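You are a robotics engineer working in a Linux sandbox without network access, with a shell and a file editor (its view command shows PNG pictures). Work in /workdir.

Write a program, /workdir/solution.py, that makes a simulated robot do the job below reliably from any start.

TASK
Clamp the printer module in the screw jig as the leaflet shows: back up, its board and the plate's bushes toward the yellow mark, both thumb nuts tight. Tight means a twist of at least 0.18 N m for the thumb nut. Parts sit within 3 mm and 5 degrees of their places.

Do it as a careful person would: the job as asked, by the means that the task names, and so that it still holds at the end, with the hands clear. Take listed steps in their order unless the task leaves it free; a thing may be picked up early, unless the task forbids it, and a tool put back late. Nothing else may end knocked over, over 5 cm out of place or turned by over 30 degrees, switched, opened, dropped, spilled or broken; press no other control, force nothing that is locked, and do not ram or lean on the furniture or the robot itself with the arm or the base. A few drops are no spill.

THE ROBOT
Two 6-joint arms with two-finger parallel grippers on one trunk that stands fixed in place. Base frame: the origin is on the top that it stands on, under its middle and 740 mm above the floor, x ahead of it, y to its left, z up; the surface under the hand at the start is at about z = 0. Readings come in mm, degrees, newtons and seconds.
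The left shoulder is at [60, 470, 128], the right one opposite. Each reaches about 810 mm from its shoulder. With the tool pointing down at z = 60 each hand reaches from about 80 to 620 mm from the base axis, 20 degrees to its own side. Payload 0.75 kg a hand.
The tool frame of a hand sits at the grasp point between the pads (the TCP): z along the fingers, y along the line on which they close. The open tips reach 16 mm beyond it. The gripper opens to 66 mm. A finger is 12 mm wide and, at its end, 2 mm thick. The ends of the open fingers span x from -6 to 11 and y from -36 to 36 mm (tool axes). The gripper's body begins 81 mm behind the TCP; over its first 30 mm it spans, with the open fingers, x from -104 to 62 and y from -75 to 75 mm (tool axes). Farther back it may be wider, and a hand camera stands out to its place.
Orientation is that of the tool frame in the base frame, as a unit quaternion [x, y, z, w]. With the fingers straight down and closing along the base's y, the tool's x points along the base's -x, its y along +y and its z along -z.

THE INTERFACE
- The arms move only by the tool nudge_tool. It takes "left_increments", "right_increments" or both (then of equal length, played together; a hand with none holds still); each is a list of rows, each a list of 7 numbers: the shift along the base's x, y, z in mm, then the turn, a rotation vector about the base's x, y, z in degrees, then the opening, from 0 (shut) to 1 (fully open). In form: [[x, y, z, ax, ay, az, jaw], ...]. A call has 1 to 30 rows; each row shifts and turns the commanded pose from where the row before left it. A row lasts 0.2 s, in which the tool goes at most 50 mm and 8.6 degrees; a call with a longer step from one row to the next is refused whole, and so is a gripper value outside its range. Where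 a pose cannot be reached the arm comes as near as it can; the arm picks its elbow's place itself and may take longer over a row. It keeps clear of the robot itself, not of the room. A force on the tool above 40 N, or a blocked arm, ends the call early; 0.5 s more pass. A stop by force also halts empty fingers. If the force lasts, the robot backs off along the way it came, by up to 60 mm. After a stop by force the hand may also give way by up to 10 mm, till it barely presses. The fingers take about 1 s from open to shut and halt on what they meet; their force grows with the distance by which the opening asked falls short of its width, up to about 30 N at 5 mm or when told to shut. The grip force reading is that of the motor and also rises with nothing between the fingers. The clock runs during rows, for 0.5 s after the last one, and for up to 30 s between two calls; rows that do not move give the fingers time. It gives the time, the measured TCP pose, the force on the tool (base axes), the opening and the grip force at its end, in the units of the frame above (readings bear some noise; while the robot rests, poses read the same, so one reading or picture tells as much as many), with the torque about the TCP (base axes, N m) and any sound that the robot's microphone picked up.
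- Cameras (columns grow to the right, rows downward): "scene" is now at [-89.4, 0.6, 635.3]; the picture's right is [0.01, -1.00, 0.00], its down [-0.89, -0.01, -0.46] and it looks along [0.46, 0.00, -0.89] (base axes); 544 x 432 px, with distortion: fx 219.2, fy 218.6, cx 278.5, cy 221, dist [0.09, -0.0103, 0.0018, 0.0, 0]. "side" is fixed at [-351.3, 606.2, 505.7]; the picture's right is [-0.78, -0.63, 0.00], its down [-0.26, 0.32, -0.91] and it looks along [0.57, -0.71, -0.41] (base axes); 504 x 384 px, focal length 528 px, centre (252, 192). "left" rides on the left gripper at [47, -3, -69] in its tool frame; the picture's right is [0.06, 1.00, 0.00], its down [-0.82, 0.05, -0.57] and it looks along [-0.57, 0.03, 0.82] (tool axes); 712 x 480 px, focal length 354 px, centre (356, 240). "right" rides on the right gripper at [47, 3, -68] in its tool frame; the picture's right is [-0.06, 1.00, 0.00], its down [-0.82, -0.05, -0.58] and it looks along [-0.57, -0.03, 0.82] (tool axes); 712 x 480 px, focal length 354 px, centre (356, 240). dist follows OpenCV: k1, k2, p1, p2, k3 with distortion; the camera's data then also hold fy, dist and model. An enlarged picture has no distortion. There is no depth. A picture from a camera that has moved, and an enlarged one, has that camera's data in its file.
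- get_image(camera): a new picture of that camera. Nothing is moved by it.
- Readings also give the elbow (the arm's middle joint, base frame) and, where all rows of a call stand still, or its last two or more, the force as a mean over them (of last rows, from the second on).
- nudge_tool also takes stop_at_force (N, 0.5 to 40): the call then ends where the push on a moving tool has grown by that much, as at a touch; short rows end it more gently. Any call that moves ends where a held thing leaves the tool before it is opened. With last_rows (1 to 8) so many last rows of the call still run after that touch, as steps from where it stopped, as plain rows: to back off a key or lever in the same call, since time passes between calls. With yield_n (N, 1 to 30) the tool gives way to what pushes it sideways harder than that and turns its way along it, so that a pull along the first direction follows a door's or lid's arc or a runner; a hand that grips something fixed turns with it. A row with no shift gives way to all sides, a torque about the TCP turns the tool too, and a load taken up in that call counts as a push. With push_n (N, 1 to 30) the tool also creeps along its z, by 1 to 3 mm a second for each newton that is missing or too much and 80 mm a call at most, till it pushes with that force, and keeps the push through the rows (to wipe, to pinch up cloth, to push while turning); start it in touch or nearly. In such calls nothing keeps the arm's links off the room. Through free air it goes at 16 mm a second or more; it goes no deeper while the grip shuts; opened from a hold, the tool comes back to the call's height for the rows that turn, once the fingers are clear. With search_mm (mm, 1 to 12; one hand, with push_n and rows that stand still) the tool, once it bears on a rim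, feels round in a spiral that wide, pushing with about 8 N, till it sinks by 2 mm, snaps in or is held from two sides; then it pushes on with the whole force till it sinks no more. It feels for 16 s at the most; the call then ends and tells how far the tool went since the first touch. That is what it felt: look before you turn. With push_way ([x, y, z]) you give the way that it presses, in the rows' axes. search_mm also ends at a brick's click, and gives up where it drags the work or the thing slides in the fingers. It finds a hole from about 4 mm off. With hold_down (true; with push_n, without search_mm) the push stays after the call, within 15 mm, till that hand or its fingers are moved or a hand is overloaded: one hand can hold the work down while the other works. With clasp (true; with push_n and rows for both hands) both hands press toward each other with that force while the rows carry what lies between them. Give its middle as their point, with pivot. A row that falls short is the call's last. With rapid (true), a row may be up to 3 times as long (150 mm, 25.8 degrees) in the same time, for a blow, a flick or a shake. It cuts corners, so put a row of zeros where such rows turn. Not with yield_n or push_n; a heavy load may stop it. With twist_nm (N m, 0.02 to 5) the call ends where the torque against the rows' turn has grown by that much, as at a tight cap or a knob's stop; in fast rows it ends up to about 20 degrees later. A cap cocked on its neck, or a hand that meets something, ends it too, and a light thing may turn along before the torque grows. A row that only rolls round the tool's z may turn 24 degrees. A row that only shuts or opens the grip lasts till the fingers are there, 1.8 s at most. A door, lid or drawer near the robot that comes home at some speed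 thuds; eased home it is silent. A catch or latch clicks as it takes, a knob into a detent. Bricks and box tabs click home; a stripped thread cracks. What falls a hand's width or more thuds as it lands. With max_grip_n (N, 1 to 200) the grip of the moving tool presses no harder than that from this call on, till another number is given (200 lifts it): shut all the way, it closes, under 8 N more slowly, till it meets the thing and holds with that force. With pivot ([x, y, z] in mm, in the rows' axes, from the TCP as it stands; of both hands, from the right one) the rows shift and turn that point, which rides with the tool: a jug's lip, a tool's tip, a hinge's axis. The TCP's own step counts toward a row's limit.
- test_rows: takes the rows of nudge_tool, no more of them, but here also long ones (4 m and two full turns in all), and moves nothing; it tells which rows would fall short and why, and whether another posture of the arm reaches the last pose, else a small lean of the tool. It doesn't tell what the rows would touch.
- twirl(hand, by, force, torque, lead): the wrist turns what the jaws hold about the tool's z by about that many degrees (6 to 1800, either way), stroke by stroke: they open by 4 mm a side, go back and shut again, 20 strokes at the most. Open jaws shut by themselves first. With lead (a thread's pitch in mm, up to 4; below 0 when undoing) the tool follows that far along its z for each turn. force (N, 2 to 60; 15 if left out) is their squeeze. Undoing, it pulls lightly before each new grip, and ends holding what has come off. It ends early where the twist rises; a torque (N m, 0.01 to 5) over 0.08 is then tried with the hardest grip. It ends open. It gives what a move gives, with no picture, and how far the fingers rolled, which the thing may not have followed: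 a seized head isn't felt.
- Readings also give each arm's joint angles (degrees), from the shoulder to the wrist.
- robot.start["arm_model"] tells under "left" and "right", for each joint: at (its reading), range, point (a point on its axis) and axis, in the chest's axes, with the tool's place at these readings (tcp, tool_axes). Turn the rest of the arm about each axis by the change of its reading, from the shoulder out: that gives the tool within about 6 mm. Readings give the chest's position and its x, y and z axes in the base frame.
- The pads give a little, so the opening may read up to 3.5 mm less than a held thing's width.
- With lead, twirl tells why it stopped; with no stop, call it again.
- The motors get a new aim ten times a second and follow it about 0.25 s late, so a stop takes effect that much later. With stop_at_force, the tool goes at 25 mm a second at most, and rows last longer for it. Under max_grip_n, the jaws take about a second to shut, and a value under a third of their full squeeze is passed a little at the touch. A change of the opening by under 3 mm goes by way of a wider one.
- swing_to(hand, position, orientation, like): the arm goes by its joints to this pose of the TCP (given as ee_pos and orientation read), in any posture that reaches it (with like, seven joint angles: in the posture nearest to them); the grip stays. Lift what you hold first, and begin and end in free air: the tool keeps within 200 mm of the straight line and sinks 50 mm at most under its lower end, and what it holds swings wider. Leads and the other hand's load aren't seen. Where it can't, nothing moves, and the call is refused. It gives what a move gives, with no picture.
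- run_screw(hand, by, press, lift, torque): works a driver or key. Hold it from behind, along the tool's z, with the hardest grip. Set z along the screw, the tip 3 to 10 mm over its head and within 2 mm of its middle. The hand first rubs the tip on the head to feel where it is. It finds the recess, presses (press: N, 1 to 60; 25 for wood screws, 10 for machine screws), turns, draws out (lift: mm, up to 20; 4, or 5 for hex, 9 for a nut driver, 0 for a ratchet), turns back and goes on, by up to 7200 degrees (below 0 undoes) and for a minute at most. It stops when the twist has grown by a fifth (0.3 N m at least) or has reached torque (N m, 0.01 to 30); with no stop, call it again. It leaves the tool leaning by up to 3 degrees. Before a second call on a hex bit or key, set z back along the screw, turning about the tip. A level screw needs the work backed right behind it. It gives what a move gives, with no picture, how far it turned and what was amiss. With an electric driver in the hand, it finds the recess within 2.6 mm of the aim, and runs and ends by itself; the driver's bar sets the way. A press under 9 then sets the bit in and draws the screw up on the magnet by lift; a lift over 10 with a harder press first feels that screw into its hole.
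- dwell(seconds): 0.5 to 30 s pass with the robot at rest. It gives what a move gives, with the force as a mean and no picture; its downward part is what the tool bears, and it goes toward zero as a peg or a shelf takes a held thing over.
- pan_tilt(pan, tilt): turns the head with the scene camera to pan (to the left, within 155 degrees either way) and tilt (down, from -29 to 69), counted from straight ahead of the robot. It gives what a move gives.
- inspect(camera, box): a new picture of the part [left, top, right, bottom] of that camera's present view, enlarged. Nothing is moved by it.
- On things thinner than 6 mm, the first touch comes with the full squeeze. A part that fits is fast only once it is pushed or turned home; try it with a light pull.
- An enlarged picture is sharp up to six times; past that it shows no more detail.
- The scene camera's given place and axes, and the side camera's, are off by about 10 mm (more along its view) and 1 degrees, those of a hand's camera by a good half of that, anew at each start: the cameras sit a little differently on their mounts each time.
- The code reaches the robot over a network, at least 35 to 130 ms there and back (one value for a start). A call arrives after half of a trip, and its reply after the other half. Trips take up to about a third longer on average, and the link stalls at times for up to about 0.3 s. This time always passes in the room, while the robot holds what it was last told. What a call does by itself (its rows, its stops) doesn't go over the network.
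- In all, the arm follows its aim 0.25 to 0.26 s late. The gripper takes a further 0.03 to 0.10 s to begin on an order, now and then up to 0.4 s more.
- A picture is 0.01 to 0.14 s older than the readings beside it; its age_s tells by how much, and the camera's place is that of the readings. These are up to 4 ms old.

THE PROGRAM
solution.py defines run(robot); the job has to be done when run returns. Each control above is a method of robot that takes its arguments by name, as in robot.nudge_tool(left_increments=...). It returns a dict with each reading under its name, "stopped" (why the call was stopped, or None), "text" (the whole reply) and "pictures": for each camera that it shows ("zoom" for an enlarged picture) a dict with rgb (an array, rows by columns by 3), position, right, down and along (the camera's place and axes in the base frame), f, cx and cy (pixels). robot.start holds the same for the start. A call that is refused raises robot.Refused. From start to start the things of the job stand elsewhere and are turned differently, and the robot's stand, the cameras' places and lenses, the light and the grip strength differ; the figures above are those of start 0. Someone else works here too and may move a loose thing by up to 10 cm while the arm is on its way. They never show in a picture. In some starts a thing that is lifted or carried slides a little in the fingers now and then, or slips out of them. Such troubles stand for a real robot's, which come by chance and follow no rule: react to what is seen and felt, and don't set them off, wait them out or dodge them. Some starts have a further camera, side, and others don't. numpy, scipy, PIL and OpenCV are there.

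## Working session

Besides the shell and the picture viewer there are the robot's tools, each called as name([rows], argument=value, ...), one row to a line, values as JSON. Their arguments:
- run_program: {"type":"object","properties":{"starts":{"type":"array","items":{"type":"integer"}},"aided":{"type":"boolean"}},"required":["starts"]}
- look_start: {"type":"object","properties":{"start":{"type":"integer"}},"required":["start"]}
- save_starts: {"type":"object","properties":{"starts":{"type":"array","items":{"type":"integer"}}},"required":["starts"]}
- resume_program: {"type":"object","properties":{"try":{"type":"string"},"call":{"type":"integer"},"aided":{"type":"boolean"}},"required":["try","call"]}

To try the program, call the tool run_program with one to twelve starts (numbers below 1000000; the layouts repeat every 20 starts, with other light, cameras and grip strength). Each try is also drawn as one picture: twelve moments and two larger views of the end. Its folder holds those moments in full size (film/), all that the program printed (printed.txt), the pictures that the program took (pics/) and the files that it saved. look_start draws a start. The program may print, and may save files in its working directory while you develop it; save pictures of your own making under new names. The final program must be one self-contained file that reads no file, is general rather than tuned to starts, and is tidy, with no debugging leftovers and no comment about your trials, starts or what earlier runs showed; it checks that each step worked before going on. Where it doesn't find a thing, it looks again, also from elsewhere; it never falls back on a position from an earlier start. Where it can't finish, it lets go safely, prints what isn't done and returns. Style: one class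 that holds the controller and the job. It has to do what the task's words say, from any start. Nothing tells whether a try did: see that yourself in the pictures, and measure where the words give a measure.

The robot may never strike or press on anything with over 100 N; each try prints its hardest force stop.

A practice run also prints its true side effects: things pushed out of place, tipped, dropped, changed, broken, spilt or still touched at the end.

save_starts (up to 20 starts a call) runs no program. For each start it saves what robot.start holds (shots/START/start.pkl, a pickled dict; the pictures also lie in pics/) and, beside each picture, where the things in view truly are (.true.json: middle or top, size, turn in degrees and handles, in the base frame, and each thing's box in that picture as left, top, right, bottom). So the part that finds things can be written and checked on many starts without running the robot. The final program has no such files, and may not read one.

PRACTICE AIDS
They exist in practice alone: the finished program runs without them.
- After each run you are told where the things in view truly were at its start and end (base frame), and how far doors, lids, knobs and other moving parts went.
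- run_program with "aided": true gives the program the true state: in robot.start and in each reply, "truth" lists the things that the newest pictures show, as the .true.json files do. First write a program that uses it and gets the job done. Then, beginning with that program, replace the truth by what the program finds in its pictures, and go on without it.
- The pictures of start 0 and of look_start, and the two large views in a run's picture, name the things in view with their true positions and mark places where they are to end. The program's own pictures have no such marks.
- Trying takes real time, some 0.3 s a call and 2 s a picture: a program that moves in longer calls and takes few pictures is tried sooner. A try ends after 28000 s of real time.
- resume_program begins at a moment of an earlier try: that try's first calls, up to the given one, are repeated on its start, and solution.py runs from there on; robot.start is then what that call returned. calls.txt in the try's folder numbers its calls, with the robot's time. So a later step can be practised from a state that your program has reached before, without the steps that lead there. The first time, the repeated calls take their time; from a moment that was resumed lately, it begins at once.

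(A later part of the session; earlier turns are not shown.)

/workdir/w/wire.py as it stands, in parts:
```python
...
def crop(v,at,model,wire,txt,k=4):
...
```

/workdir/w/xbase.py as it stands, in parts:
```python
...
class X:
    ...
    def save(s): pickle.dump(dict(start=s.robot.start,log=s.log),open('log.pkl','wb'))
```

run_program(starts=[5000,5001,5002,5003,5004,5005,5006,5007,5008,5009,5010,5011], aided=false)

```text
start 5000: the program ran to its end; ended at 567 s after 379 calls; force stops 0; side effects: none; picture: runs/052_start5000/film.png
truly, at the start (base frame, mm): module nest middle [175.0, 164.0, 11.0], turned -137.0 degrees; bare printer module middle [300.0, 241.0, 16.0], turned 87.0 degrees; guide plate middle [329.0, -197.0, 11.0], turned -39.0 degrees; thumb nut middle [115.0, -110.0, 8.0], turned 167.0 degrees; thumb nut middle [367.0, -41.0, 8.0], turned 12.0 degrees; screw jig leaflet middle [531.0, 17.0, 133.0], turned -91.0 degrees; solder reel middle [465.0, -410.0, 15.0], turned 130.0 degrees; top case middle [265.0, 500.0, 16.0], turned -88.0 degrees; pink display cloth middle [544.0, 438.0, 20.0]
truly, at the end (base frame, mm): module nest middle [264.0, 10.0, 23.0], turned -90.0 degrees; bare printer module middle [267.0, 9.0, 33.0], turned 91.0 degrees; guide plate middle [273.0, 11.0, 60.0], turned -90.0 degrees; thumb nut middle [265.0, 68.0, 63.0], turned -146.0 degrees; thumb nut middle [265.0, -48.0, 63.0], turned 94.0 degrees; solder reel middle [465.0, -410.0, 15.0], turned 130.0 degrees; top case middle [265.0, 500.0, 16.0], turned -88.0 degrees; pink display cloth middle [544.0, 438.0, 20.0]; solder reel middle [495.0, -500.0, 15.0], turned 90.0 degrees; printer cover middle [415.0, 610.0, 18.0], turned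 -86.0 degrees; solder reel middle [575.0, -440.0, 15.0], turned 170.0 degrees; display middle [315.0, 625.0, 5.0], turned -93.0 degrees; keypad middle [220.0, 625.0, 7.0], turned -85.0 degrees; screw jig leaflet middle [531.0, 17.0, 133.0], turned -91.0 degrees
Setback: the plate is not where it was
The module is clamped and both nuts are tight.

start 5001: the program ran to its end; ended at 551 s after 371 calls; force stops 0; side effects: none; picture: runs/052_start5001/film.png
truly, at the start (base frame, mm): module nest middle [388.0, 226.0, 11.0], turned 57.0 degrees; bare printer module middle [431.0, 55.0, 16.0], turned 58.0 degrees; guide plate middle [379.0, -269.0, 11.0], turned -32.0 degrees; thumb nut middle [201.0, -122.0, 8.0], turned -144.0 degrees; thumb nut middle [405.0, -80.0, 8.0], turned -44.0 degrees; screw jig leaflet middle [607.0, -61.0, 133.0], turned -92.0 degrees; top case middle [315.0, 400.0, 16.0], turned -88.0 degrees; pink display cloth middle [594.0, 338.0, 20.0]
truly, at the end (base frame, mm): module nest middle [315.0, -90.0, 23.0], turned -90.0 degrees; bare printer module middle [317.0, -90.0, 33.0], turned 90.0 degrees; guide plate middle [322.0, -90.0, 60.0], turned -90.0 degrees; thumb nut middle [315.0, -32.0, 63.0], turned -69.0 degrees; thumb nut middle [315.0, -148.0, 63.0], turned 82.0 degrees; top case middle [315.0, 400.0, 16.0], turned -88.0 degrees; display middle [365.0, 525.0, 5.0], turned -93.0 degrees; keypad middle [270.0, 525.0, 7.0], turned -85.0 degrees; printer cover middle [465.0, 510.0, 18.0], turned -86.0 degrees; solder reel middle [515.0, -510.0, 15.0], turned 130.0 degrees; pink display cloth middle [594.0, 338.0, 20.0]; bottom case middle [345.0, 660.0, 25.0], turned -90.0 degrees; solder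 reel middle [545.0, -600.0, 15.0], turned 90.0 degrees; solder reel middle [625.0, -540.0, 15.0], turned 170.0 degrees; screw jig leaflet middle [607.0, -61.0, 133.0], turned -92.0 degrees; terminal leaflet middle [638.0, 660.0, 133.0], turned -90.0 degrees
Setback: the left arm was stopped
The module is clamped and both nuts are tight.

start 5002: the program ran to its end; ended at 578 s after 373 calls; force stops 0; side effects: none; picture: runs/052_start5002/film.png
truly, at the start (base frame, mm): module nest middle [55.0, 201.0, 11.0], turned 148.0 degrees; bare printer module middle [323.0, 233.0, 16.0], turned 100.0 degrees; guide plate middle [327.0, -245.0, 11.0], turned 131.0 degrees; thumb nut middle [193.0, -153.0, 8.0], turned 117.0 degrees; thumb nut middle [321.0, -146.0, 8.0], turned -91.0 degrees; screw jig leaflet middle [580.0, -19.0, 133.0], turned -91.0 degrees; solder reel middle [465.0, -410.0, 15.0], turned 130.0 degrees; pink display cloth middle [544.0, 438.0, 20.0]; solder reel middle [575.0, -440.0, 15.0], turned 170.0 degrees; solder reel middle [495.0, -500.0, 15.0], turned 90.0 degrees
truly, at the end (base frame, mm): module nest middle [265.0, 10.0, 23.0], turned -90.0 degrees; bare printer module middle [267.0, 11.0, 33.0], turned 90.0 degrees; guide plate middle [273.0, 10.0, 60.0], turned -90.0 degrees; thumb nut middle [265.0, 68.0, 63.0], turned -144.0 degrees; thumb nut middle [265.0, -48.0, 63.0], turned -3.0 degrees; solder reel middle [465.0, -410.0, 15.0], turned 130.0 degrees; top case middle [265.0, 500.0, 16.0], turned -88.0 degrees; solder reel middle [495.0, -500.0, 15.0], turned 90.0 degrees; pink display cloth middle [544.0, 438.0, 20.0]; solder reel middle [575.0, -440.0, 15.0], turned 170.0 degrees; printer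 cover middle [415.0, 610.0, 18.0], turned -86.0 degrees; display middle [315.0, 625.0, 5.0], turned -93.0 degrees; keypad middle [220.0, 625.0, 7.0], turned -85.0 degrees
Setback: the nut 1 is not where it was
The module is clamped and both nuts are tight.

start 5003: the program ran to its end; ended at 643 s after 422 calls; force stops 0; side effects: none; picture: runs/052_start5003/film.png
truly, at the start (base frame, mm): module nest middle [124.0, 164.0, 11.0], turned 31.0 degrees; bare printer module middle [308.0, 234.0, 16.0], turned 98.0 degrees; guide plate middle [371.0, -293.0, 11.0], turned -91.0 degrees; thumb nut middle [367.0, -37.0, 8.0], turned 35.0 degrees; thumb nut middle [302.0, -234.0, 8.0], turned -59.0 degrees; screw jig leaflet middle [547.0, 16.0, 133.0], turned -94.0 degrees; solder reel middle [465.0, -410.0, 15.0], turned 130.0 degrees; pink display cloth middle [544.0, 438.0, 20.0]; top case middle [265.0, 500.0, 16.0], turned -88.0 degrees; solder reel middle [575.0, -440.0, 15.0], turned 170.0 degrees; solder reel middle [495.0, -500.0, 15.0], turned 90.0 degrees
truly, at the end (base frame, mm): module nest middle [265.0, 11.0, 23.0], turned 90.0 degrees; bare printer module middle [267.0, 12.0, 33.0], turned 91.0 degrees; guide plate middle [273.0, 11.0, 60.0], turned -90.0 degrees; thumb nut middle [265.0, 68.0, 63.0], turned 142.0 degrees; thumb nut middle [265.0, -48.0, 63.0], turned 50.0 degrees; solder reel middle [465.0, -410.0, 15.0], turned 130.0 degrees; top case middle [265.0, 500.0, 16.0], turned -88.0 degrees; solder reel middle [495.0, -500.0, 15.0], turned 90.0 degrees; pink display cloth middle [544.0, 438.0, 20.0]; solder reel middle [575.0, -440.0, 15.0], turned 170.0 degrees; printer cover middle [415.0, 610.0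, 18.0], turned -86.0 degrees; display middle [315.0, 625.0, 5.0], turned -93.0 degrees; keypad middle [220.0, 625.0, 7.0], turned -85.0 degrees; screw jig leaflet middle [547.0, 16.0, 133.0], turned -94.0 degrees
The module is clamped and both nuts are tight.

start 5004: the program ran to its end; ended at 700 s after 479 calls; force stops 0; side effects: none; picture: runs/052_start5004/film.png
truly, at the start (base frame, mm): module nest middle [246.0, 227.0, 11.0], turned 58.0 degrees; bare printer module middle [436.0, 130.0, 16.0], turned 85.0 degrees; guide plate middle [184.0, -243.0, 11.0], turned 66.0 degrees; thumb nut middle [430.0, -131.0, 8.0], turned 49.0 degrees; thumb nut middle [354.0, -232.0, 8.0], turned -166.0 degrees; screw jig leaflet middle [608.0, -111.0, 133.0], turned -90.0 degrees; top case middle [315.0, 400.0, 16.0], turned -88.0 degrees; pink display cloth middle [594.0, 338.0, 20.0]
truly, at the end (base frame, mm): module nest middle [315.0, -90.0, 23.0], turned -90.0 degrees; bare printer module middle [317.0, -92.0, 33.0], turned 90.0 degrees; guide plate middle [322.0, -90.0, 60.0], turned -90.0 degrees; thumb nut middle [315.0, -32.0, 63.0], turned 134.0 degrees; thumb nut middle [315.0, -148.0, 63.0], turned -95.0 degrees; top case middle [315.0, 400.0, 16.0], turned -88.0 degrees; display middle [365.0, 525.0, 5.0], turned -93.0 degrees; printer cover middle [465.0, 510.0, 18.0], turned -86.0 degrees; keypad middle [270.0, 525.0, 7.0], turned -85.0 degrees; solder reel middle [515.0, -510.0, 15.0], turned 130.0 degrees; pink display cloth middle [594.0, 338.0, 20.0]; bottom case middle [345.0, 660.0, 25.0], turned -90.0 degrees; solder reel middle [545.0, -600.0, 15.0], turned 90.0 degrees; solder reel middle [625.0, -540.0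, 15.0], turned 170.0 degrees; screw jig leaflet middle [608.0, -111.0, 133.0], turned -90.0 degrees; terminal leaflet middle [639.0, 660.0, 133.0], turned -90.0 degrees
Setback: the nest is not where it was
The module is clamped and both nuts are tight.

start 5005: the program ran to its end; ended at 523 s after 343 calls; force stops 0; side effects: none; picture: runs/052_start5005/film.png
truly, at the start (base frame, mm): module nest middle [224.0, 147.0, 11.0], turned 37.0 degrees; bare printer module middle [437.0, 140.0, 16.0], turned 76.0 degrees; guide plate middle [419.0, -169.0, 11.0], turned 114.0 degrees; thumb nut middle [444.0, 44.0, 8.0], turned -86.0 degrees; thumb nut middle [322.0, -150.0, 8.0], turned -79.0 degrees; screw jig leaflet middle [617.0, 38.0, 133.0], turned -92.0 degrees; solder reel middle [515.0, -410.0, 15.0], turned 130.0 degrees; top case middle [315.0, 500.0, 16.0], turned -88.0 degrees
truly, at the end (base frame, mm): module nest middle [315.0, 10.0, 23.0], turned 90.0 degrees; bare printer module middle [317.0, 11.0, 33.0], turned 90.0 degrees; guide plate middle [323.0, 11.0, 60.0], turned -90.0 degrees; thumb nut middle [315.0, 68.0, 63.0], turned -6.0 degrees; thumb nut middle [315.0, -48.0, 63.0], turned 0.0 degrees; top case middle [315.0, 500.0, 16.0], turned -88.0 degrees; solder reel middle [515.0, -410.0, 15.0], turned 130.0 degrees; solder reel middle [545.0, -500.0, 15.0], turned 90.0 degrees; pink display cloth middle [594.0, 438.0, 20.0]; display middle [365.0, 625.0, 5.0], turned -93.0 degrees; printer cover middle [465.0, 610.0, 18.0], turned -86.0 degrees; keypad middle [270.0, 625.0, 7.0], turned -85.0 degrees; solder reel middle [625.0, -440.0, 15.0], turned 170.0 degrees
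The module is clamped and both nuts are tight.

start 5006: the program ran to its end; ended at 772 s after 543 calls; force stops 0; side effects: none; picture: runs/052_start5006/film.png
truly, at the start (base frame, mm): module nest middle [110.0, 156.0, 11.0], turned 87.0 degrees; bare printer module middle [334.0, 184.0, 16.0], turned 62.0 degrees; guide plate middle [183.0, -161.0, 11.0], turned 161.0 degrees; thumb nut middle [186.0, 127.0, 8.0], turned 52.0 degrees; thumb nut middle [395.0, -172.0, 8.0], turned -177.0 degrees; screw jig leaflet middle [566.0, -49.0, 133.0], turned -90.0 degrees; top case middle [265.0, 450.0, 16.0], turned -88.0 degrees; pink display cloth middle [544.0, 388.0, 20.0]; solder reel middle [465.0, -460.0, 15.0], turned 130.0 degrees
truly, at the end (base frame, mm): module nest middle [265.0, -40.0, 23.0], turned 90.0 degrees; bare printer module middle [268.0, -40.0, 33.0], turned 90.0 degrees; guide plate middle [273.0, -40.0, 60.0], turned -90.0 degrees; thumb nut middle [265.0, 18.0, 63.0], turned 125.0 degrees; thumb nut middle [265.0, -98.0, 63.0], turned -59.0 degrees; top case middle [265.0, 450.0, 16.0], turned -88.0 degrees; solder reel middle [465.0, -460.0, 15.0], turned 130.0 degrees; pink display cloth middle [544.0, 388.0, 20.0]; printer cover middle [415.0, 560.0, 18.0], turned -86.0 degrees; display middle [315.0, 575.0, 5.0], turned -93.0 degrees; solder reel middle [495.0, -550.0, 15.0], turned 90.0 degrees; keypad middle [220.0, 575.0, 7.0], turned -85.0 degrees; solder reel middle [575.0, -490.0, 15.0], turned 170.0 degrees; bottom case middle [295.0, 710.0, 25.0], turned -90.0 degrees; screw jig leaflet middle [566.0, -49.0, 133.0], turned -90.0 degrees
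Setback: the nest is not where it was
Setback: the plate does not go into its place
The module is clamped and both nuts are tight.

start 5007: the program ran to its end; ended at 597 s after 407 calls; force stops 0; side effects: none; picture: runs/052_start5007/film.png
truly, at the start (base frame, mm): module nest middle [205.0, 192.0, 11.0], turned 66.0 degrees; bare printer module middle [333.0, 180.0, 16.0], turned 82.0 degrees; guide plate middle [160.0, -92.0, 11.0], turned -120.0 degrees; thumb nut middle [458.0, -15.0, 8.0], turned 27.0 degrees; thumb nut middle [349.0, -183.0, 8.0], turned -155.0 degrees; screw jig leaflet middle [599.0, 18.0, 133.0], turned -88.0 degrees; solder reel middle [515.0, -410.0, 15.0], turned 130.0 degrees; top case middle [315.0, 500.0, 16.0], turned -88.0 degrees
truly, at the end (base frame, mm): module nest middle [315.0, 10.0, 23.0], turned 90.0 degrees; bare printer module middle [318.0, 10.0, 33.0], turned 90.0 degrees; guide plate middle [323.0, 10.0, 60.0], turned -90.0 degrees; thumb nut middle [315.0, 68.0, 63.0], turned 99.0 degrees; thumb nut middle [315.0, -48.0, 63.0], turned -87.0 degrees; top case middle [315.0, 500.0, 16.0], turned -88.0 degrees; solder reel middle [515.0, -410.0, 15.0], turned 130.0 degrees; solder reel middle [545.0, -500.0, 15.0], turned 90.0 degrees; pink display cloth middle [594.0, 438.0, 20.0]; display middle [365.0, 625.0, 5.0], turned -93.0 degrees; keypad middle [270.0, 625.0, 7.0], turned -85.0 degrees; printer cover middle [465.0, 610.0, 18.0], turned -86.0 degrees; solder reel middle [625.0, -440.0, 15.0], turned 170.0 degrees
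Setback: the left arm was stopped
The module is clamped and both nuts are tight.

start 5008: the program ran to its end; ended at 549 s after 364 calls; force stops 0; side effects: none; picture: runs/052_start5008/film.png
truly, at the start (base frame, mm): module nest middle [130.0, -9.0, 11.0], turned 98.0 degrees; bare printer module middle [408.0, 163.0, 16.0], turned 89.0 degrees; guide plate middle [281.0, -322.0, 11.0], turned -164.0 degrees; thumb nut middle [431.0, -148.0, 8.0], turned -57.0 degrees; thumb nut middle [220.0, -102.0, 8.0], turned -79.0 degrees; screw jig leaflet middle [624.0, -40.0, 133.0], turned -90.0 degrees; solder reel middle [515.0, -460.0, 15.0], turned 130.0 degrees
truly, at the end (base frame, mm): module nest middle [315.0, -40.0, 23.0], turned 90.0 degrees; bare printer module middle [318.0, -41.0, 33.0], turned 90.0 degrees; guide plate middle [322.0, -39.0, 60.0], turned -90.0 degrees; thumb nut middle [315.0, 18.0, 63.0], turned 50.0 degrees; thumb nut middle [315.0, -98.0, 63.0], turned 23.0 degrees; top case middle [315.0, 450.0, 16.0], turned -88.0 degrees; solder reel middle [515.0, -460.0, 15.0], turned 130.0 degrees; display middle [365.0, 575.0, 5.0], turned -93.0 degrees; keypad middle [270.0, 575.0, 7.0], turned -85.0 degrees; printer cover middle [465.0, 560.0, 18.0], turned -86.0 degrees; pink display cloth middle [594.0, 388.0, 20.0]; solder reel middle [545.0, -550.0, 15.0], turned 90.0 degrees; solder reel middle [625.0, -490.0, 15.0], turned 170.0 degrees; bottom case middle [345.0, 710.0, 25.0], turned -90.0 degrees
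Setback: the module is not where it was
The module is clamped and both nuts are tight.

start 5009: the program ran to its end; ended at 564 s after 375 calls; force stops 0; side effects: none; picture: runs/052_start5009/film.png
truly, at the start (base frame, mm): module nest middle [444.0, 35.0, 11.0], turned -79.0 degrees; bare printer module middle [347.0, 223.0, 16.0], turned 87.0 degrees; guide plate middle [282.0, -340.0, 11.0], turned 82.0 degrees; thumb nut middle [357.0, 134.0, 8.0], turned -85.0 degrees; thumb nut middle [180.0, -36.0, 8.0], turned 87.0 degrees; screw jig leaflet middle [630.0, 28.0, 133.0], turned -91.0 degrees; solder reel middle [515.0, -410.0, 15.0], turned 130.0 degrees; top case middle [315.0, 500.0, 16.0], turned -88.0 degrees
truly, at the end (base frame, mm): module nest middle [315.0, 10.0, 23.0], turned -90.0 degrees; bare printer module middle [318.0, 9.0, 33.0], turned 90.0 degrees; guide plate middle [323.0, 10.0, 60.0], turned -90.0 degrees; thumb nut middle [315.0, 68.0, 63.0], turned -8.0 degrees; thumb nut middle [315.0, -48.0, 63.0], turned 126.0 degrees; top case middle [315.0, 500.0, 16.0], turned -88.0 degrees; solder reel middle [515.0, -410.0, 15.0], turned 130.0 degrees; solder reel middle [545.0, -500.0, 15.0], turned 90.0 degrees; display middle [365.0, 625.0, 5.0], turned -93.0 degrees; pink display cloth middle [594.0, 438.0, 20.0]; keypad middle [270.0, 625.0, 7.0], turned -85.0 degrees; printer cover middle [465.0, 610.0, 18.0], turned -86.0 degrees; solder reel middle [625.0, -440.0, 15.0], turned 170.0 degrees; bottom case middle [345.0, 760.0, 25.0], turned -90.0 degrees
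The module is clamped and both nuts are tight.

start 5010: the program ran to its end; ended at 570 s after 387 calls; force stops 0; side effects: none; picture: runs/052_start5010/film.png
truly, at the start (base frame, mm): module nest middle [285.0, 190.0, 11.0], turned 151.0 degrees; bare printer module middle [435.0, 196.0, 16.0], turned 82.0 degrees; guide plate middle [428.0, -65.0, 11.0], turned -118.0 degrees; thumb nut middle [227.0, 53.0, 8.0], turned -31.0 degrees; thumb nut middle [405.0, -228.0, 8.0], turned -42.0 degrees; screw jig leaflet middle [624.0, 10.0, 133.0], turned -90.0 degrees; solder reel middle [515.0, -410.0, 15.0], turned 130.0 degrees; top case middle [315.0, 500.0, 16.0], turned -88.0 degrees
truly, at the end (base frame, mm): module nest middle [315.0, 10.0, 23.0], turned 90.0 degrees; bare printer module middle [319.0, 9.0, 33.0], turned 90.0 degrees; guide plate middle [322.0, 10.0, 60.0], turned -90.0 degrees; thumb nut middle [315.0, 68.0, 63.0], turned 12.0 degrees; thumb nut middle [315.0, -48.0, 63.0], turned 63.0 degrees; top case middle [315.0, 500.0, 16.0], turned -88.0 degrees; solder reel middle [515.0, -410.0, 15.0], turned 130.0 degrees; solder reel middle [545.0, -500.0, 15.0], turned 90.0 degrees; display middle [365.0, 625.0, 5.0], turned -93.0 degrees; pink display cloth middle [594.0, 438.0, 20.0]; printer cover middle [465.0, 610.0, 18.0], turned -86.0 degrees; keypad middle [270.0, 625.0, 7.0], turned -85.0 degrees; solder reel middle [625.0, -440.0, 15.0], turned 170.0 degrees; bottom case middle [345.0, 760.0, 25.0], turned -90.0 degrees
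Setback: the left arm was stopped
The module is clamped and both nuts are tight.

start 5011: the program ran to its end; ended at 546 s after 360 calls; force stops 0; side effects: none; picture: runs/052_start5011/film.png
truly, at the start (base frame, mm): module nest middle [242.0, 222.0, 11.0], turned 143.0 degrees; bare printer module middle [426.0, 168.0, 16.0], turned 102.0 degrees; guide plate middle [362.0, -218.0, 11.0], turned 93.0 degrees; thumb nut middle [228.0, 101.0, 8.0], turned -91.0 degrees; thumb nut middle [274.0, -137.0, 8.0], turned -117.0 degrees; screw jig leaflet middle [602.0, -70.0, 133.0], turned -95.0 degrees; top case middle [315.0, 500.0, 16.0], turned -88.0 degrees; solder reel middle [515.0, -410.0, 15.0], turned 130.0 degrees
truly, at the end (base frame, mm): module nest middle [315.0, 10.0, 23.0], turned -90.0 degrees; bare printer module middle [318.0, 11.0, 33.0], turned 91.0 degrees; guide plate middle [323.0, 11.0, 60.0], turned -90.0 degrees; thumb nut middle [315.0, 68.0, 63.0], turned -8.0 degrees; thumb nut middle [315.0, -48.0, 63.0], turned -41.0 degrees; top case middle [315.0, 500.0, 16.0], turned -88.0 degrees; solder reel middle [515.0, -410.0, 15.0], turned 130.0 degrees; solder reel middle [545.0, -500.0, 15.0], turned 90.0 degrees; pink display cloth middle [594.0, 438.0, 20.0]; display middle [365.0, 625.0, 5.0], turned -93.0 degrees; printer cover middle [465.0, 610.0, 18.0], turned -86.0 degrees; keypad middle [270.0, 625.0, 7.0], turned -85.0 degrees; solder reel middle [625.0, -440.0, 15.0], turned 170.0 degrees; screw jig leaflet middle [602.0, -70.0, 133.0], turned -95.0 degrees; bottom case middle [345.0, 760.0, 25.0], turned -90.0 degrees
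The module is clamped and both nuts are tight.
```

View /workdir/runs/052_start5001/film.png

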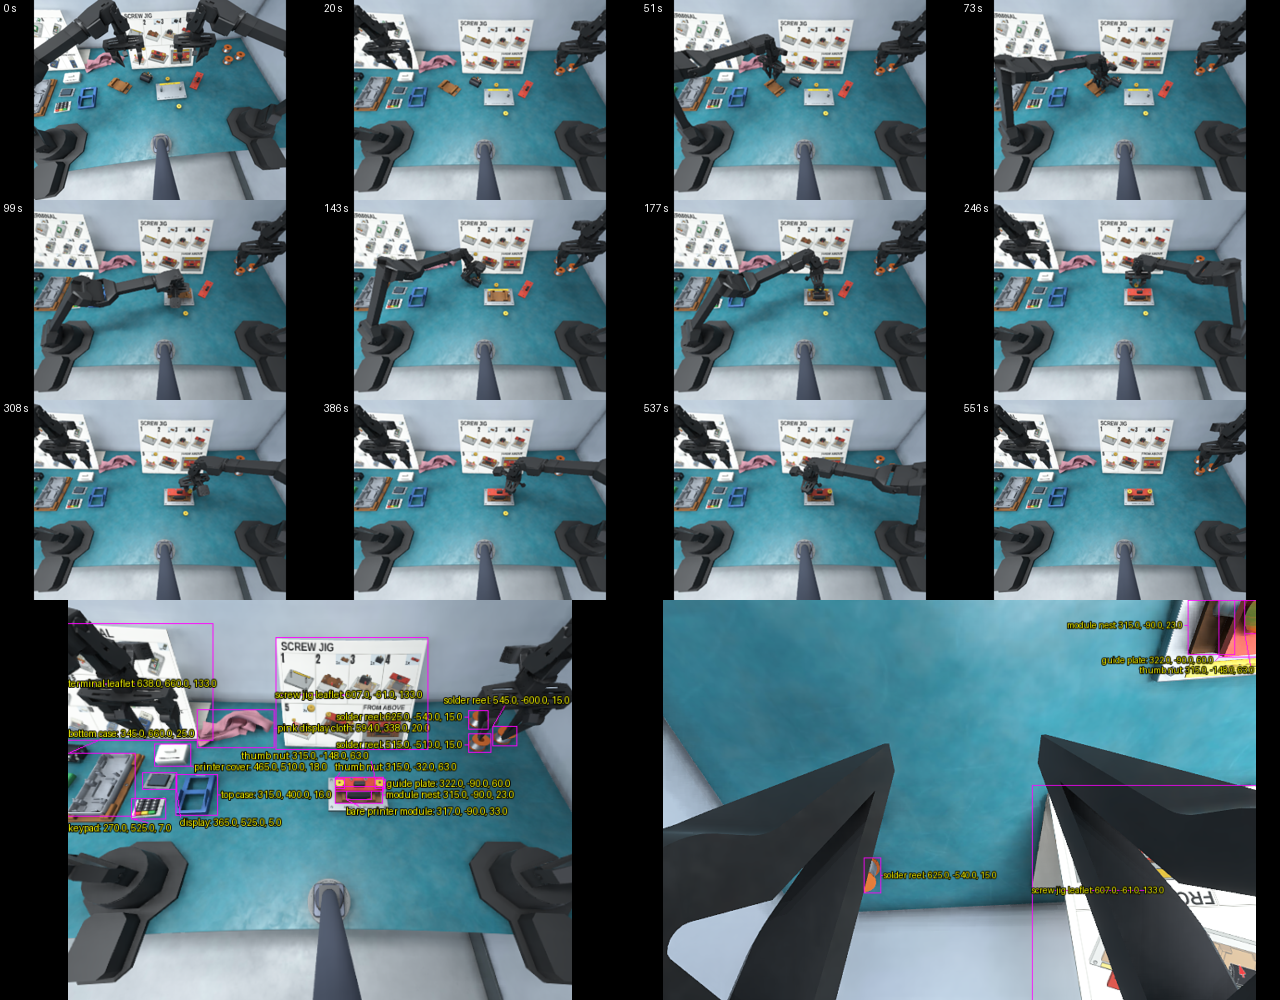

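View /workdir/runs/052_start5006/film.png

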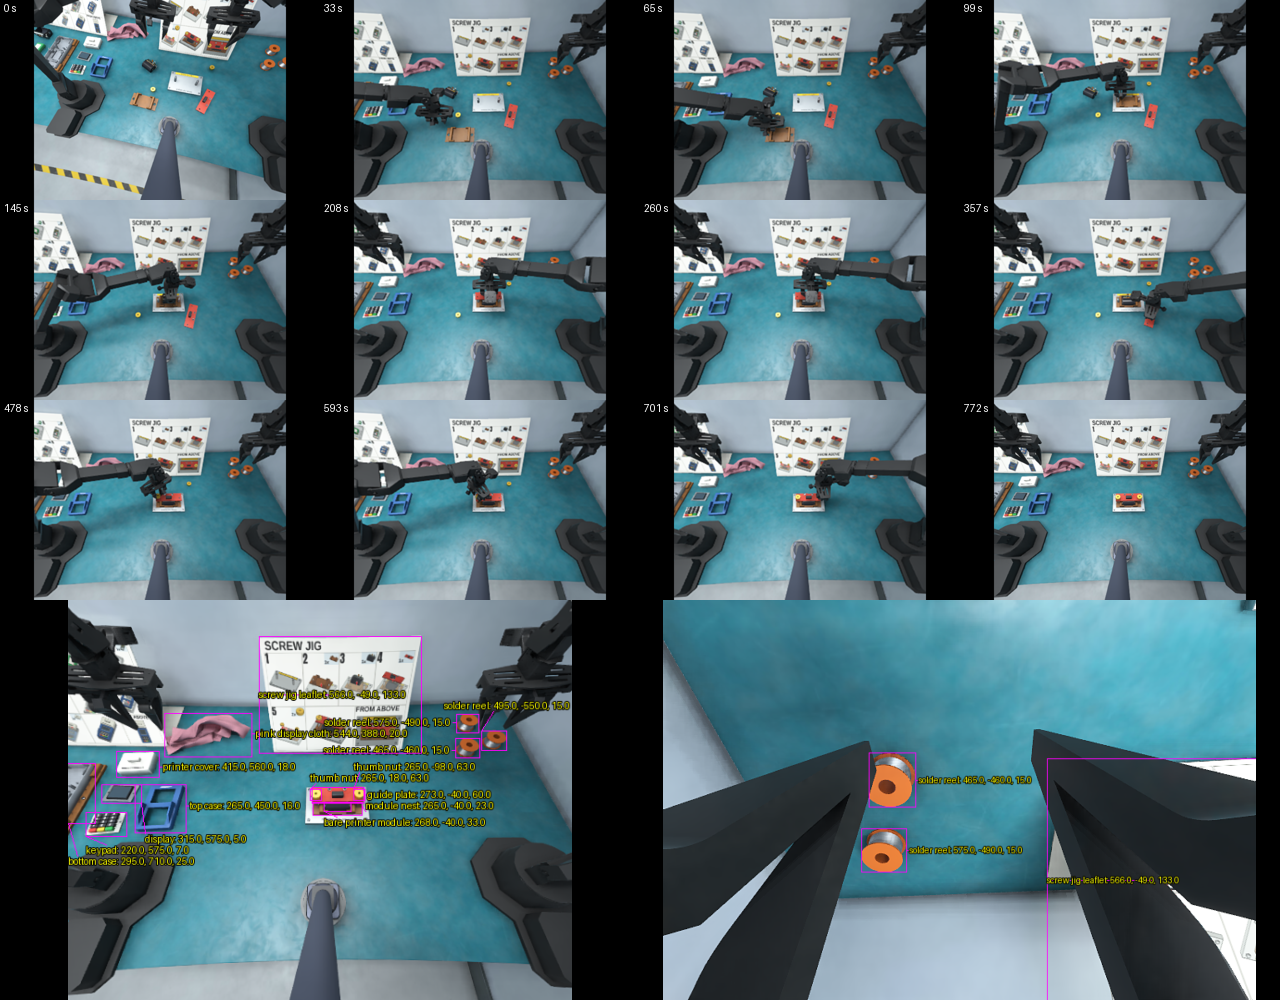

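```bash
cd /workdir && for s in 5001 5006 5007 5010; do echo "== $s"; ls runs/052_start$s | tr '\n' ' '; echo; cat runs/052_start$s/printed.txt; grep -n -i -E "stop|left the|thud|slip|fell|drop" runs/052_start$s/calls.txt | cut -c1-260 | head -20; done; head -5 runs/052_start5001/calls.txt | cut -c1-300; grep -n "was stopped" -B12 -A6 solution.py
```

```text
== 5001
calls.txt film film.png pics printed.txt solution.py 
Setback: the left arm was stopped
The module is clamped and both nuts are tight.
== 5006
calls.txt film film.png pics printed.txt solution.py 
Setback: the nest is not where it was
Setback: the plate does not go into its place
The module is clamped and both nuts are tight.
== 5007
calls.txt film film.png pics printed.txt solution.py 
Setback: the left arm was stopped
The module is clamped and both nuts are tight.
== 5010
calls.txt film film.png pics printed.txt solution.py 
Setback: the left arm was stopped
The module is clamped and both nuts are tight.
1 0.8 s swing_to
2 4.2 s nudge_tool
3 5.0 s swing_to
4 7.8 s nudge_tool
5 8.9 s pan_tilt
967-        arm.aim = aim
968-        return True
969-
970-    def drive(self, hand, aims):
971-        """Leads the arm's aim through these joint angles, a row each or as many as it takes."""
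972-        arm, rows = self.arms[hand], []
973-        poses = [chain(arm, angles)[0] for angles in [arm.aim] + aims]
974-        for a, b in zip(poses, poses[1:]):
975-            row = np.r_[b[:3, 3] - a[:3, 3], np.degrees(a[:3, :3] @ twist(inv(a) @ b)[3:])]
976-            parts = int(max(np.linalg.norm(row[:3]) / 48, np.linalg.norm(row[3:]) / 8.4)) + 1
977-            rows += [row / parts] * parts
978-        if not self.nudge(hand, rows, aims[-1]):
979:            raise RuntimeError(f"the {hand} arm was stopped")
980-
981-    def follow(self, hand, path, free=True):
982-        """Leads the joints along a path, each aimed ahead by its lag; moves in free air refine the lags."""
983-        arm, aims, each = self.arms[hand], [], np.arange(6)
984-        last, lag, way, run = arm.angles, arm.aim - arm.angles, np.zeros(6, int), np.zeros(6)
985-        for angles in path:
--
1055-
1056-    def renew_aim(self, hand):
1057-        """Swings the arm to where it is, which makes its aim known."""
1058-        arm = self.arms[hand]
1059-        aim = arm.angles + self.lags(hand, arm.angles).mean(0)
1060-        at = chain(arm, aim)[0]
1061-        with suppress(self.robot.Refused):
1062-            self.call("swing_to", hand=hand, position=at[:3, 3].tolist(), like=self.reply[hand + "_joint angles"],
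1063-                      orientation=Rotation.from_matrix(at[:3, :3]).as_quat().tolist())
1064-            arm.aim_known, arm.habit = not self.reply["stopped"], arm.habit - arm.habit.mean(0) / 2
1065-            arm.aim = aim if arm.aim_known else arm.angles
1066-            if not arm.aim_known:
1067:                raise RuntimeError(f"the {hand} arm was stopped")
1068-
1069-    def feasible(self, hand, target):
1070-        """The target, leaning toward the shoulder or away from it as far as is needed to reach it."""
1071-        toward = self.arms[hand].points[1] - target[:3, 3]
1072-        axis = np.cross((0, 0, 1), toward) / np.hypot(*toward[:2])
1073-        for lean in np.radians(sorted(range(-24, 41, 4), key=abs)):
```

```bash
cd /workdir && for s in 5001 5007 5010; do echo "== $s"; ls runs/052_start$s/pics | grep png | head -50 | tr '\n' ' '; echo; ls runs/052_start$s/film | tr '\n' ' '; echo; grep -n -E "swing_to|pan_tilt" runs/052_start$s/calls.txt | head -30 | cut -d: -f2 | tr '\n' ';'; echo; done
```

```text
== 5001
000_left.png 000_right.png 000_scene.png 000_side.png 007_scene.png 008_zoom.png 009_zoom.png 010_zoom.png 011_zoom.png 013_zoom.png 014_zoom.png 015_zoom.png 017_left.png 020_left.png 022_right.png 024_right.png 027_scene.png 031_left.png 033_left.png 035_left.png 042_left.png 053_scene.png 054_zoom.png 055_zoom.png 056_zoom.png 057_zoom.png 058_zoom.png 059_zoom.png 060_zoom.png 062_zoom.png 063_zoom.png 064_zoom.png 068_left.png 070_left.png 072_left.png 079_left.png 086_left.png 088_left.png 090_left.png 095_left.png 116_left.png 121_zoom.png 125_left.png 127_left.png 129_left.png 136_left.png 142_left.png 144_left.png 147_left.png 150_left.png 
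00_0s.png 01_20s.png 02_51s.png 03_73s.png 04_99s.png 05_143s.png 06_177s.png 07_246s.png 08_308s.png 09_386s.png 10_537s.png 11_551s.png 
1 0.8 s swing_to;3 5.0 s swing_to;5 8.9 s pan_tilt;22 25.4 s pan_tilt;24 29.8 s swing_to;39 48.0 s swing_to;42 51.2 s swing_to;44 55.4 s pan_tilt;56 63.3 s swing_to;71 81.5 s swing_to;99 119.0 s swing_to;103 129.2 s swing_to;118 150.8 s swing_to;139 177.2 s swing_to;142 183.6 s swing_to;157 201.9 s swing_to;178 227.9 s swing_to;181 233.3 s swing_to;198 254.9 s swing_to;275 392.0 s swing_to;277 394.5 s swing_to;292 412.1 s swing_to;367 545.0 s swing_to;369 550.3 s pan_tilt;
== 5007
000_left.png 000_right.png 000_scene.png 000_side.png 007_scene.png 008_zoom.png 009_zoom.png 010_zoom.png 011_zoom.png 013_zoom.png 014_zoom.png 015_zoom.png 017_left.png 019_left.png 022_right.png 024_right.png 028_left.png 030_left.png 032_left.png 042_left.png 048_left.png 052_left.png 054_left.png 058_left.png 080_left.png 084_zoom.png 088_left.png 090_left.png 092_left.png 101_left.png 112_scene.png 113_zoom.png 114_zoom.png 115_zoom.png 116_zoom.png 117_zoom.png 118_zoom.png 119_zoom.png 120_zoom.png 124_left.png 126_left.png 128_left.png 135_left.png 141_left.png 143_left.png 145_left.png 148_left.png 160_left.png 164_zoom.png 167_left.png 
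00_0s.png 01_33s.png 02_56s.png 03_90s.png 04_116s.png 05_161s.png 06_204s.png 07_285s.png 08_358s.png 09_460s.png 10_544s.png 11_597s.png 
1 0.9 s swing_to;3 4.7 s swing_to;5 8.9 s pan_tilt;22 24.4 s swing_to;39 45.0 s swing_to;68 80.2 s swing_to;71 85.3 s swing_to;90 111.6 s swing_to;92 117.5 s pan_tilt;102 123.6 s swing_to;117 143.8 s swing_to;137 167.8 s swing_to;140 173.3 s swing_to;156 195.2 s swing_to;178 221.8 s swing_to;181 227.7 s swing_to;196 246.4 s swing_to;270 378.3 s swing_to;272 383.6 s pan_tilt;274 388.1 s swing_to;290 408.2 s swing_to;306 430.8 s swing_to;308 436.9 s pan_tilt;312 439.3 s swing_to;328 460.1 s swing_to;403 591.8 s swing_to;405 596.7 s pan_tilt;
== 5010
000_left.png 000_right.png 000_scene.png 000_side.png 007_scene.png 008_zoom.png 009_zoom.png 010_zoom.png 011_zoom.png 013_zoom.png 014_zoom.png 015_zoom.png 017_left.png 019_left.png 022_right.png 024_right.png 028_left.png 030_left.png 032_left.png 049_scene.png 050_zoom.png 051_zoom.png 052_zoom.png 053_zoom.png 054_zoom.png 055_zoom.png 057_zoom.png 058_zoom.png 059_zoom.png 060_zoom.png 064_left.png 066_left.png 068_left.png 077_left.png 083_left.png 087_left.png 090_left.png 093_left.png 121_left.png 125_zoom.png 128_left.png 131_left.png 133_left.png 140_left.png 147_left.png 149_left.png 151_left.png 156_left.png 175_left.png 178_zoom.png 
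00_0s.png 01_19s.png 02_55s.png 03_80s.png 04_105s.png 05_148s.png 06_185s.png 07_256s.png 08_319s.png 09_405s.png 10_558s.png 11_570s.png 
1 0.8 s swing_to;3 4.6 s swing_to;5 8.9 s pan_tilt;22 24.0 s swing_to;38 47.9 s swing_to;40 54.9 s pan_tilt;52 62.9 s swing_to;68 84.2 s swing_to;103 128.6 s swing_to;106 133.8 s swing_to;121 153.9 s swing_to;150 189.7 s swing_to;153 195.4 s swing_to;171 218.2 s swing_to;199 251.5 s swing_to;202 258.3 s swing_to;219 280.0 s swing_to;293 411.3 s swing_to;295 416.1 s swing_to;310 434.2 s swing_to;383 564.0 s swing_to;385 569.3 s pan_tilt;
```

View /workdir/runs/052_start5007/film.png

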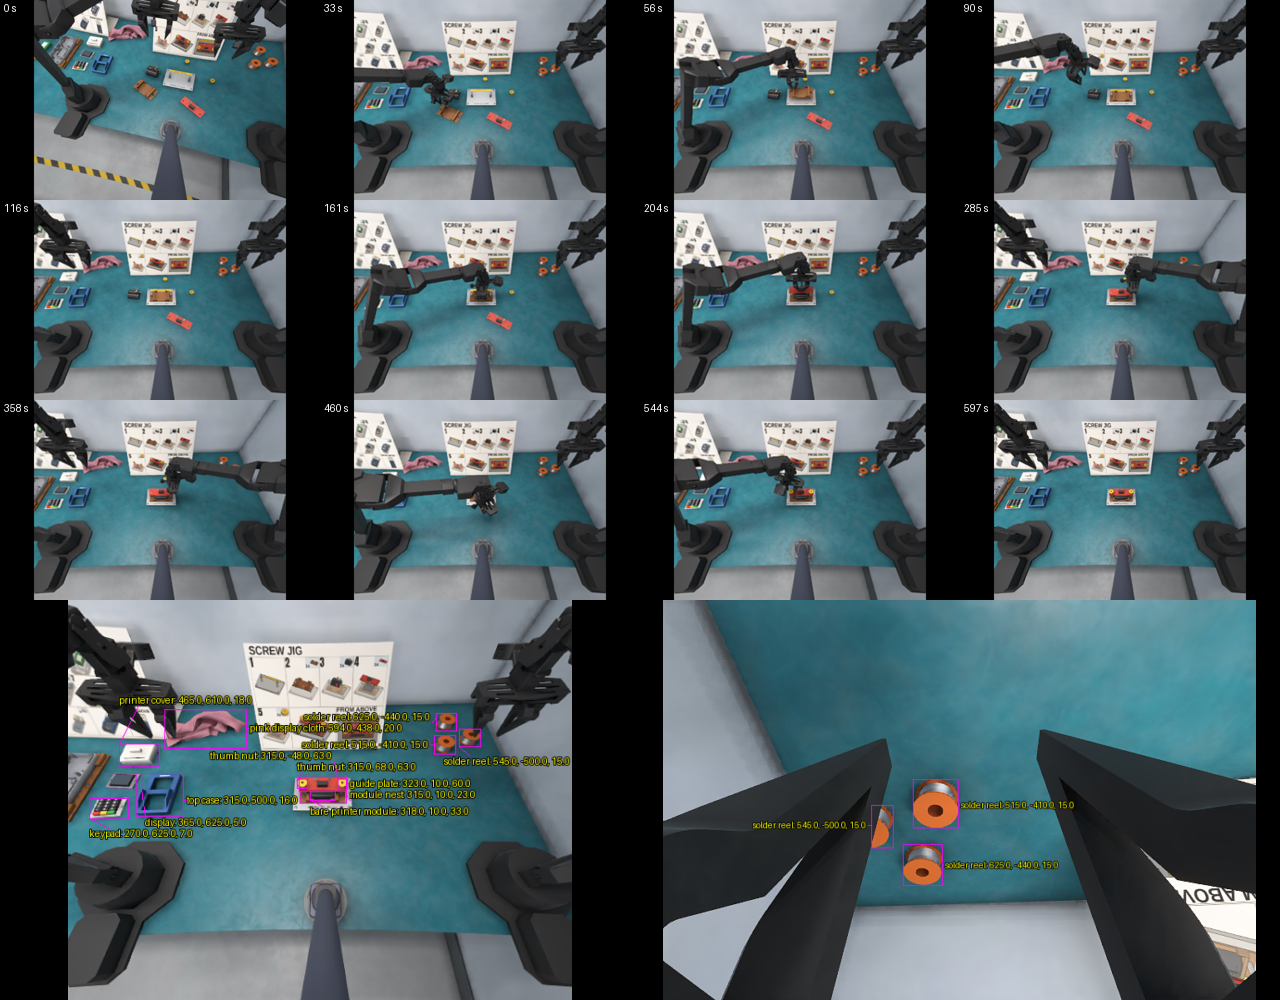

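View /workdir/runs/052_start5010/film.png

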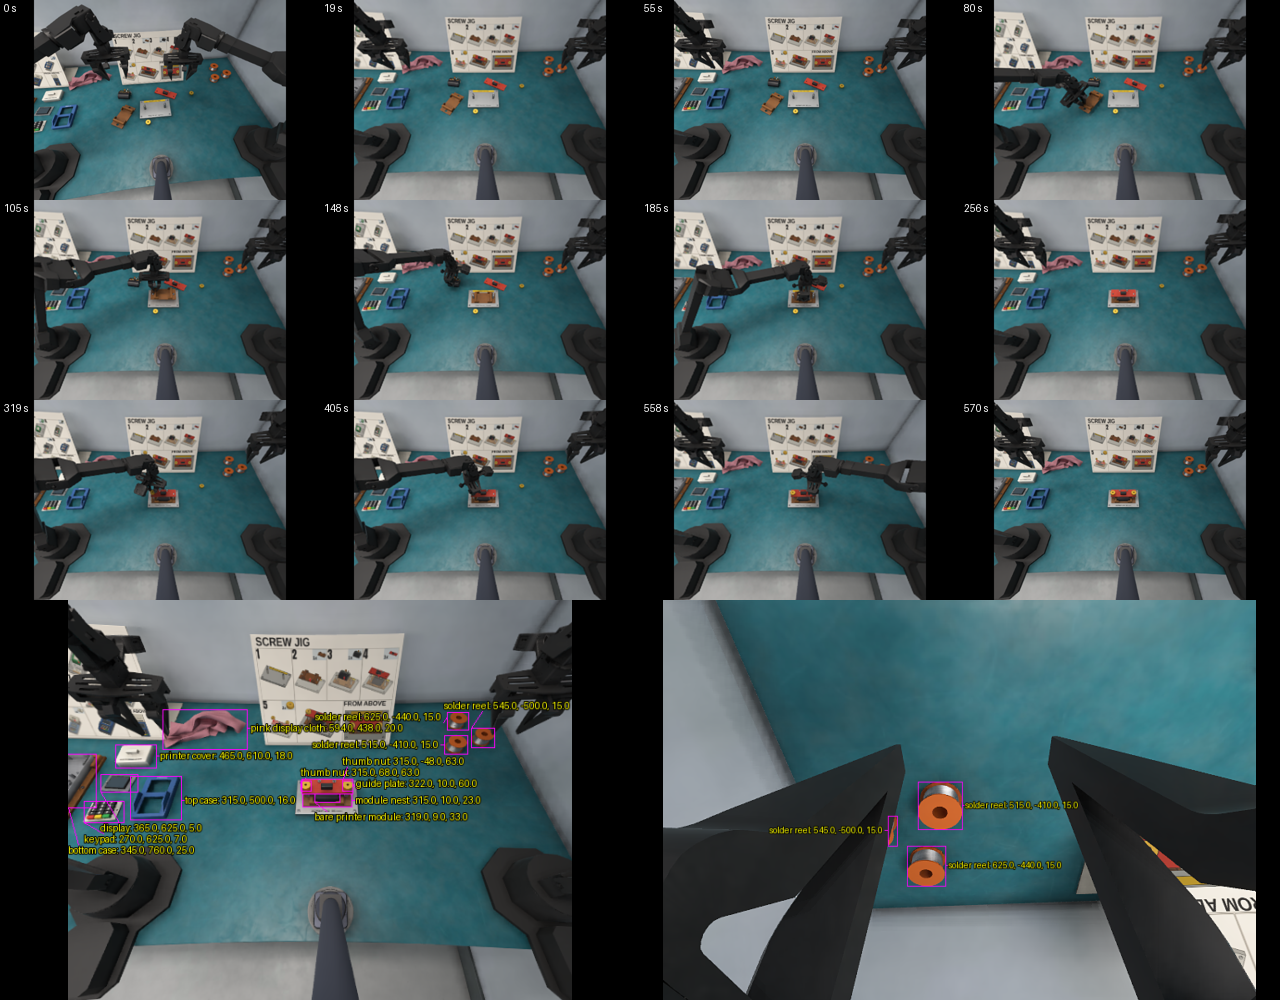

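```bash
cd /workdir && python3 - <<'E'
from PIL import Image
R='runs/052_start%d/pics/%s.png'
rows=[(5001,['027_scene','042_left','053_scene']),(5007,['007_scene','101_left','112_scene']),(5010,['007_scene','032_left','049_scene'])]
W=Image.new('RGB',(1500,1020))
for i,(s,n) in enumerate(rows):
    for j,k in enumerate(n):
        im=Image.open(R%(s,k)).convert('RGB')
        if 'scene' in k: im=im.crop((150,120,400,290))
        W.paste(im.resize((500,340),Image.LANCZOS),(j*500,i*340))
W.save('w/stops052.png')
E
cmp solution.py runs/052_start5011/solution.py && echo same
```

```text
same
```

View /workdir/w/stops052.png

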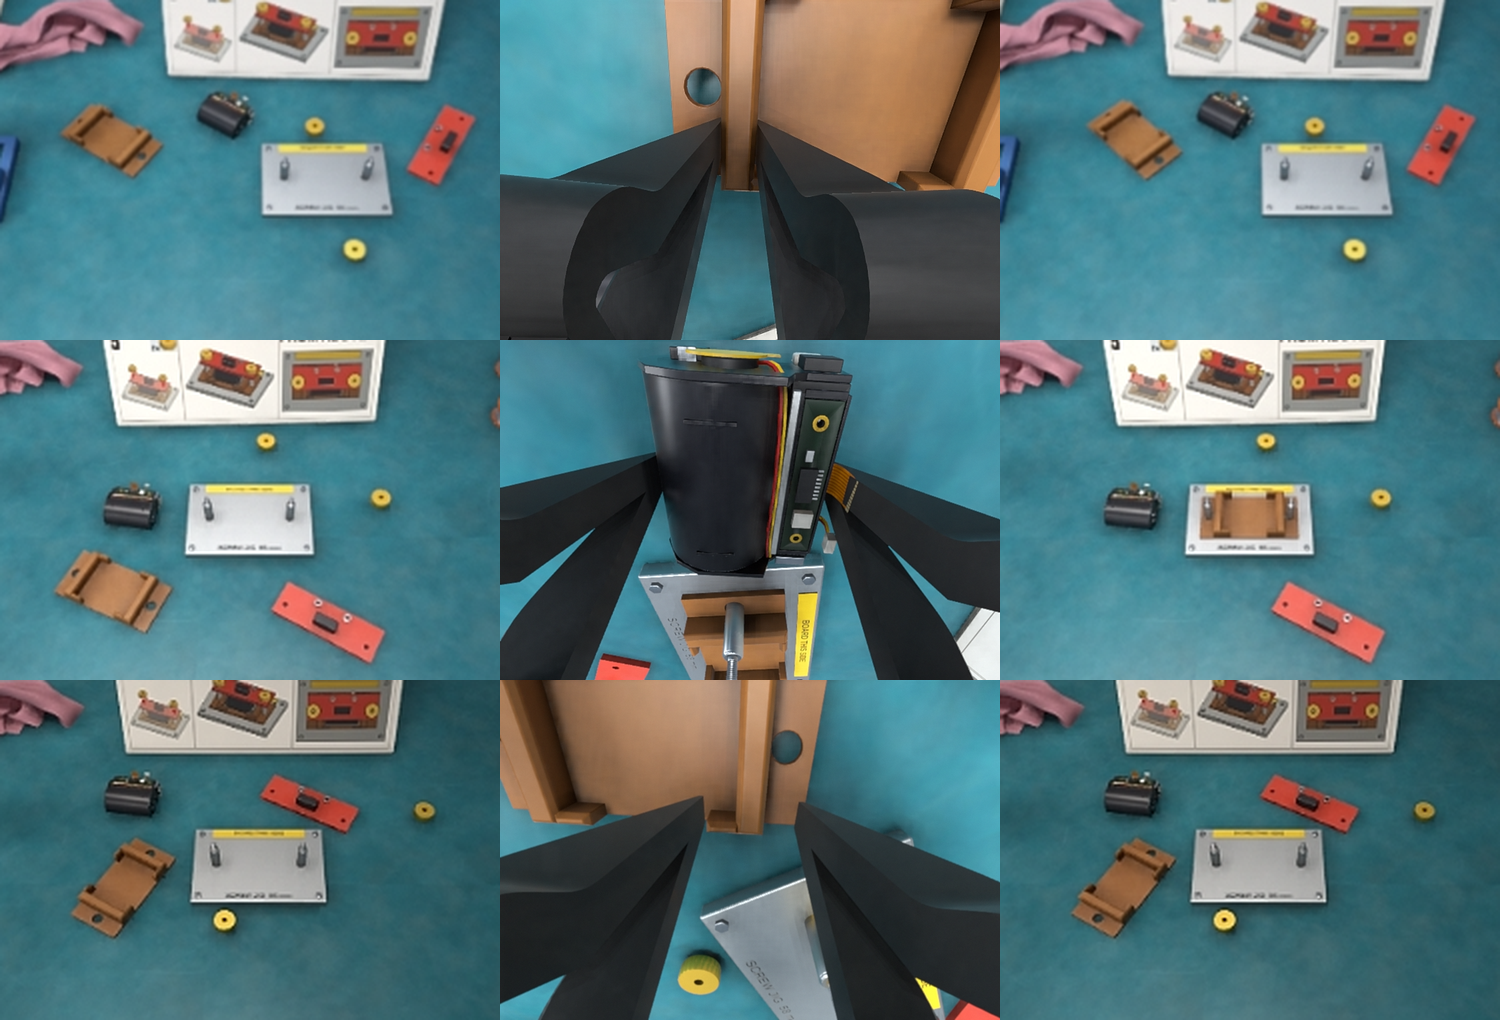

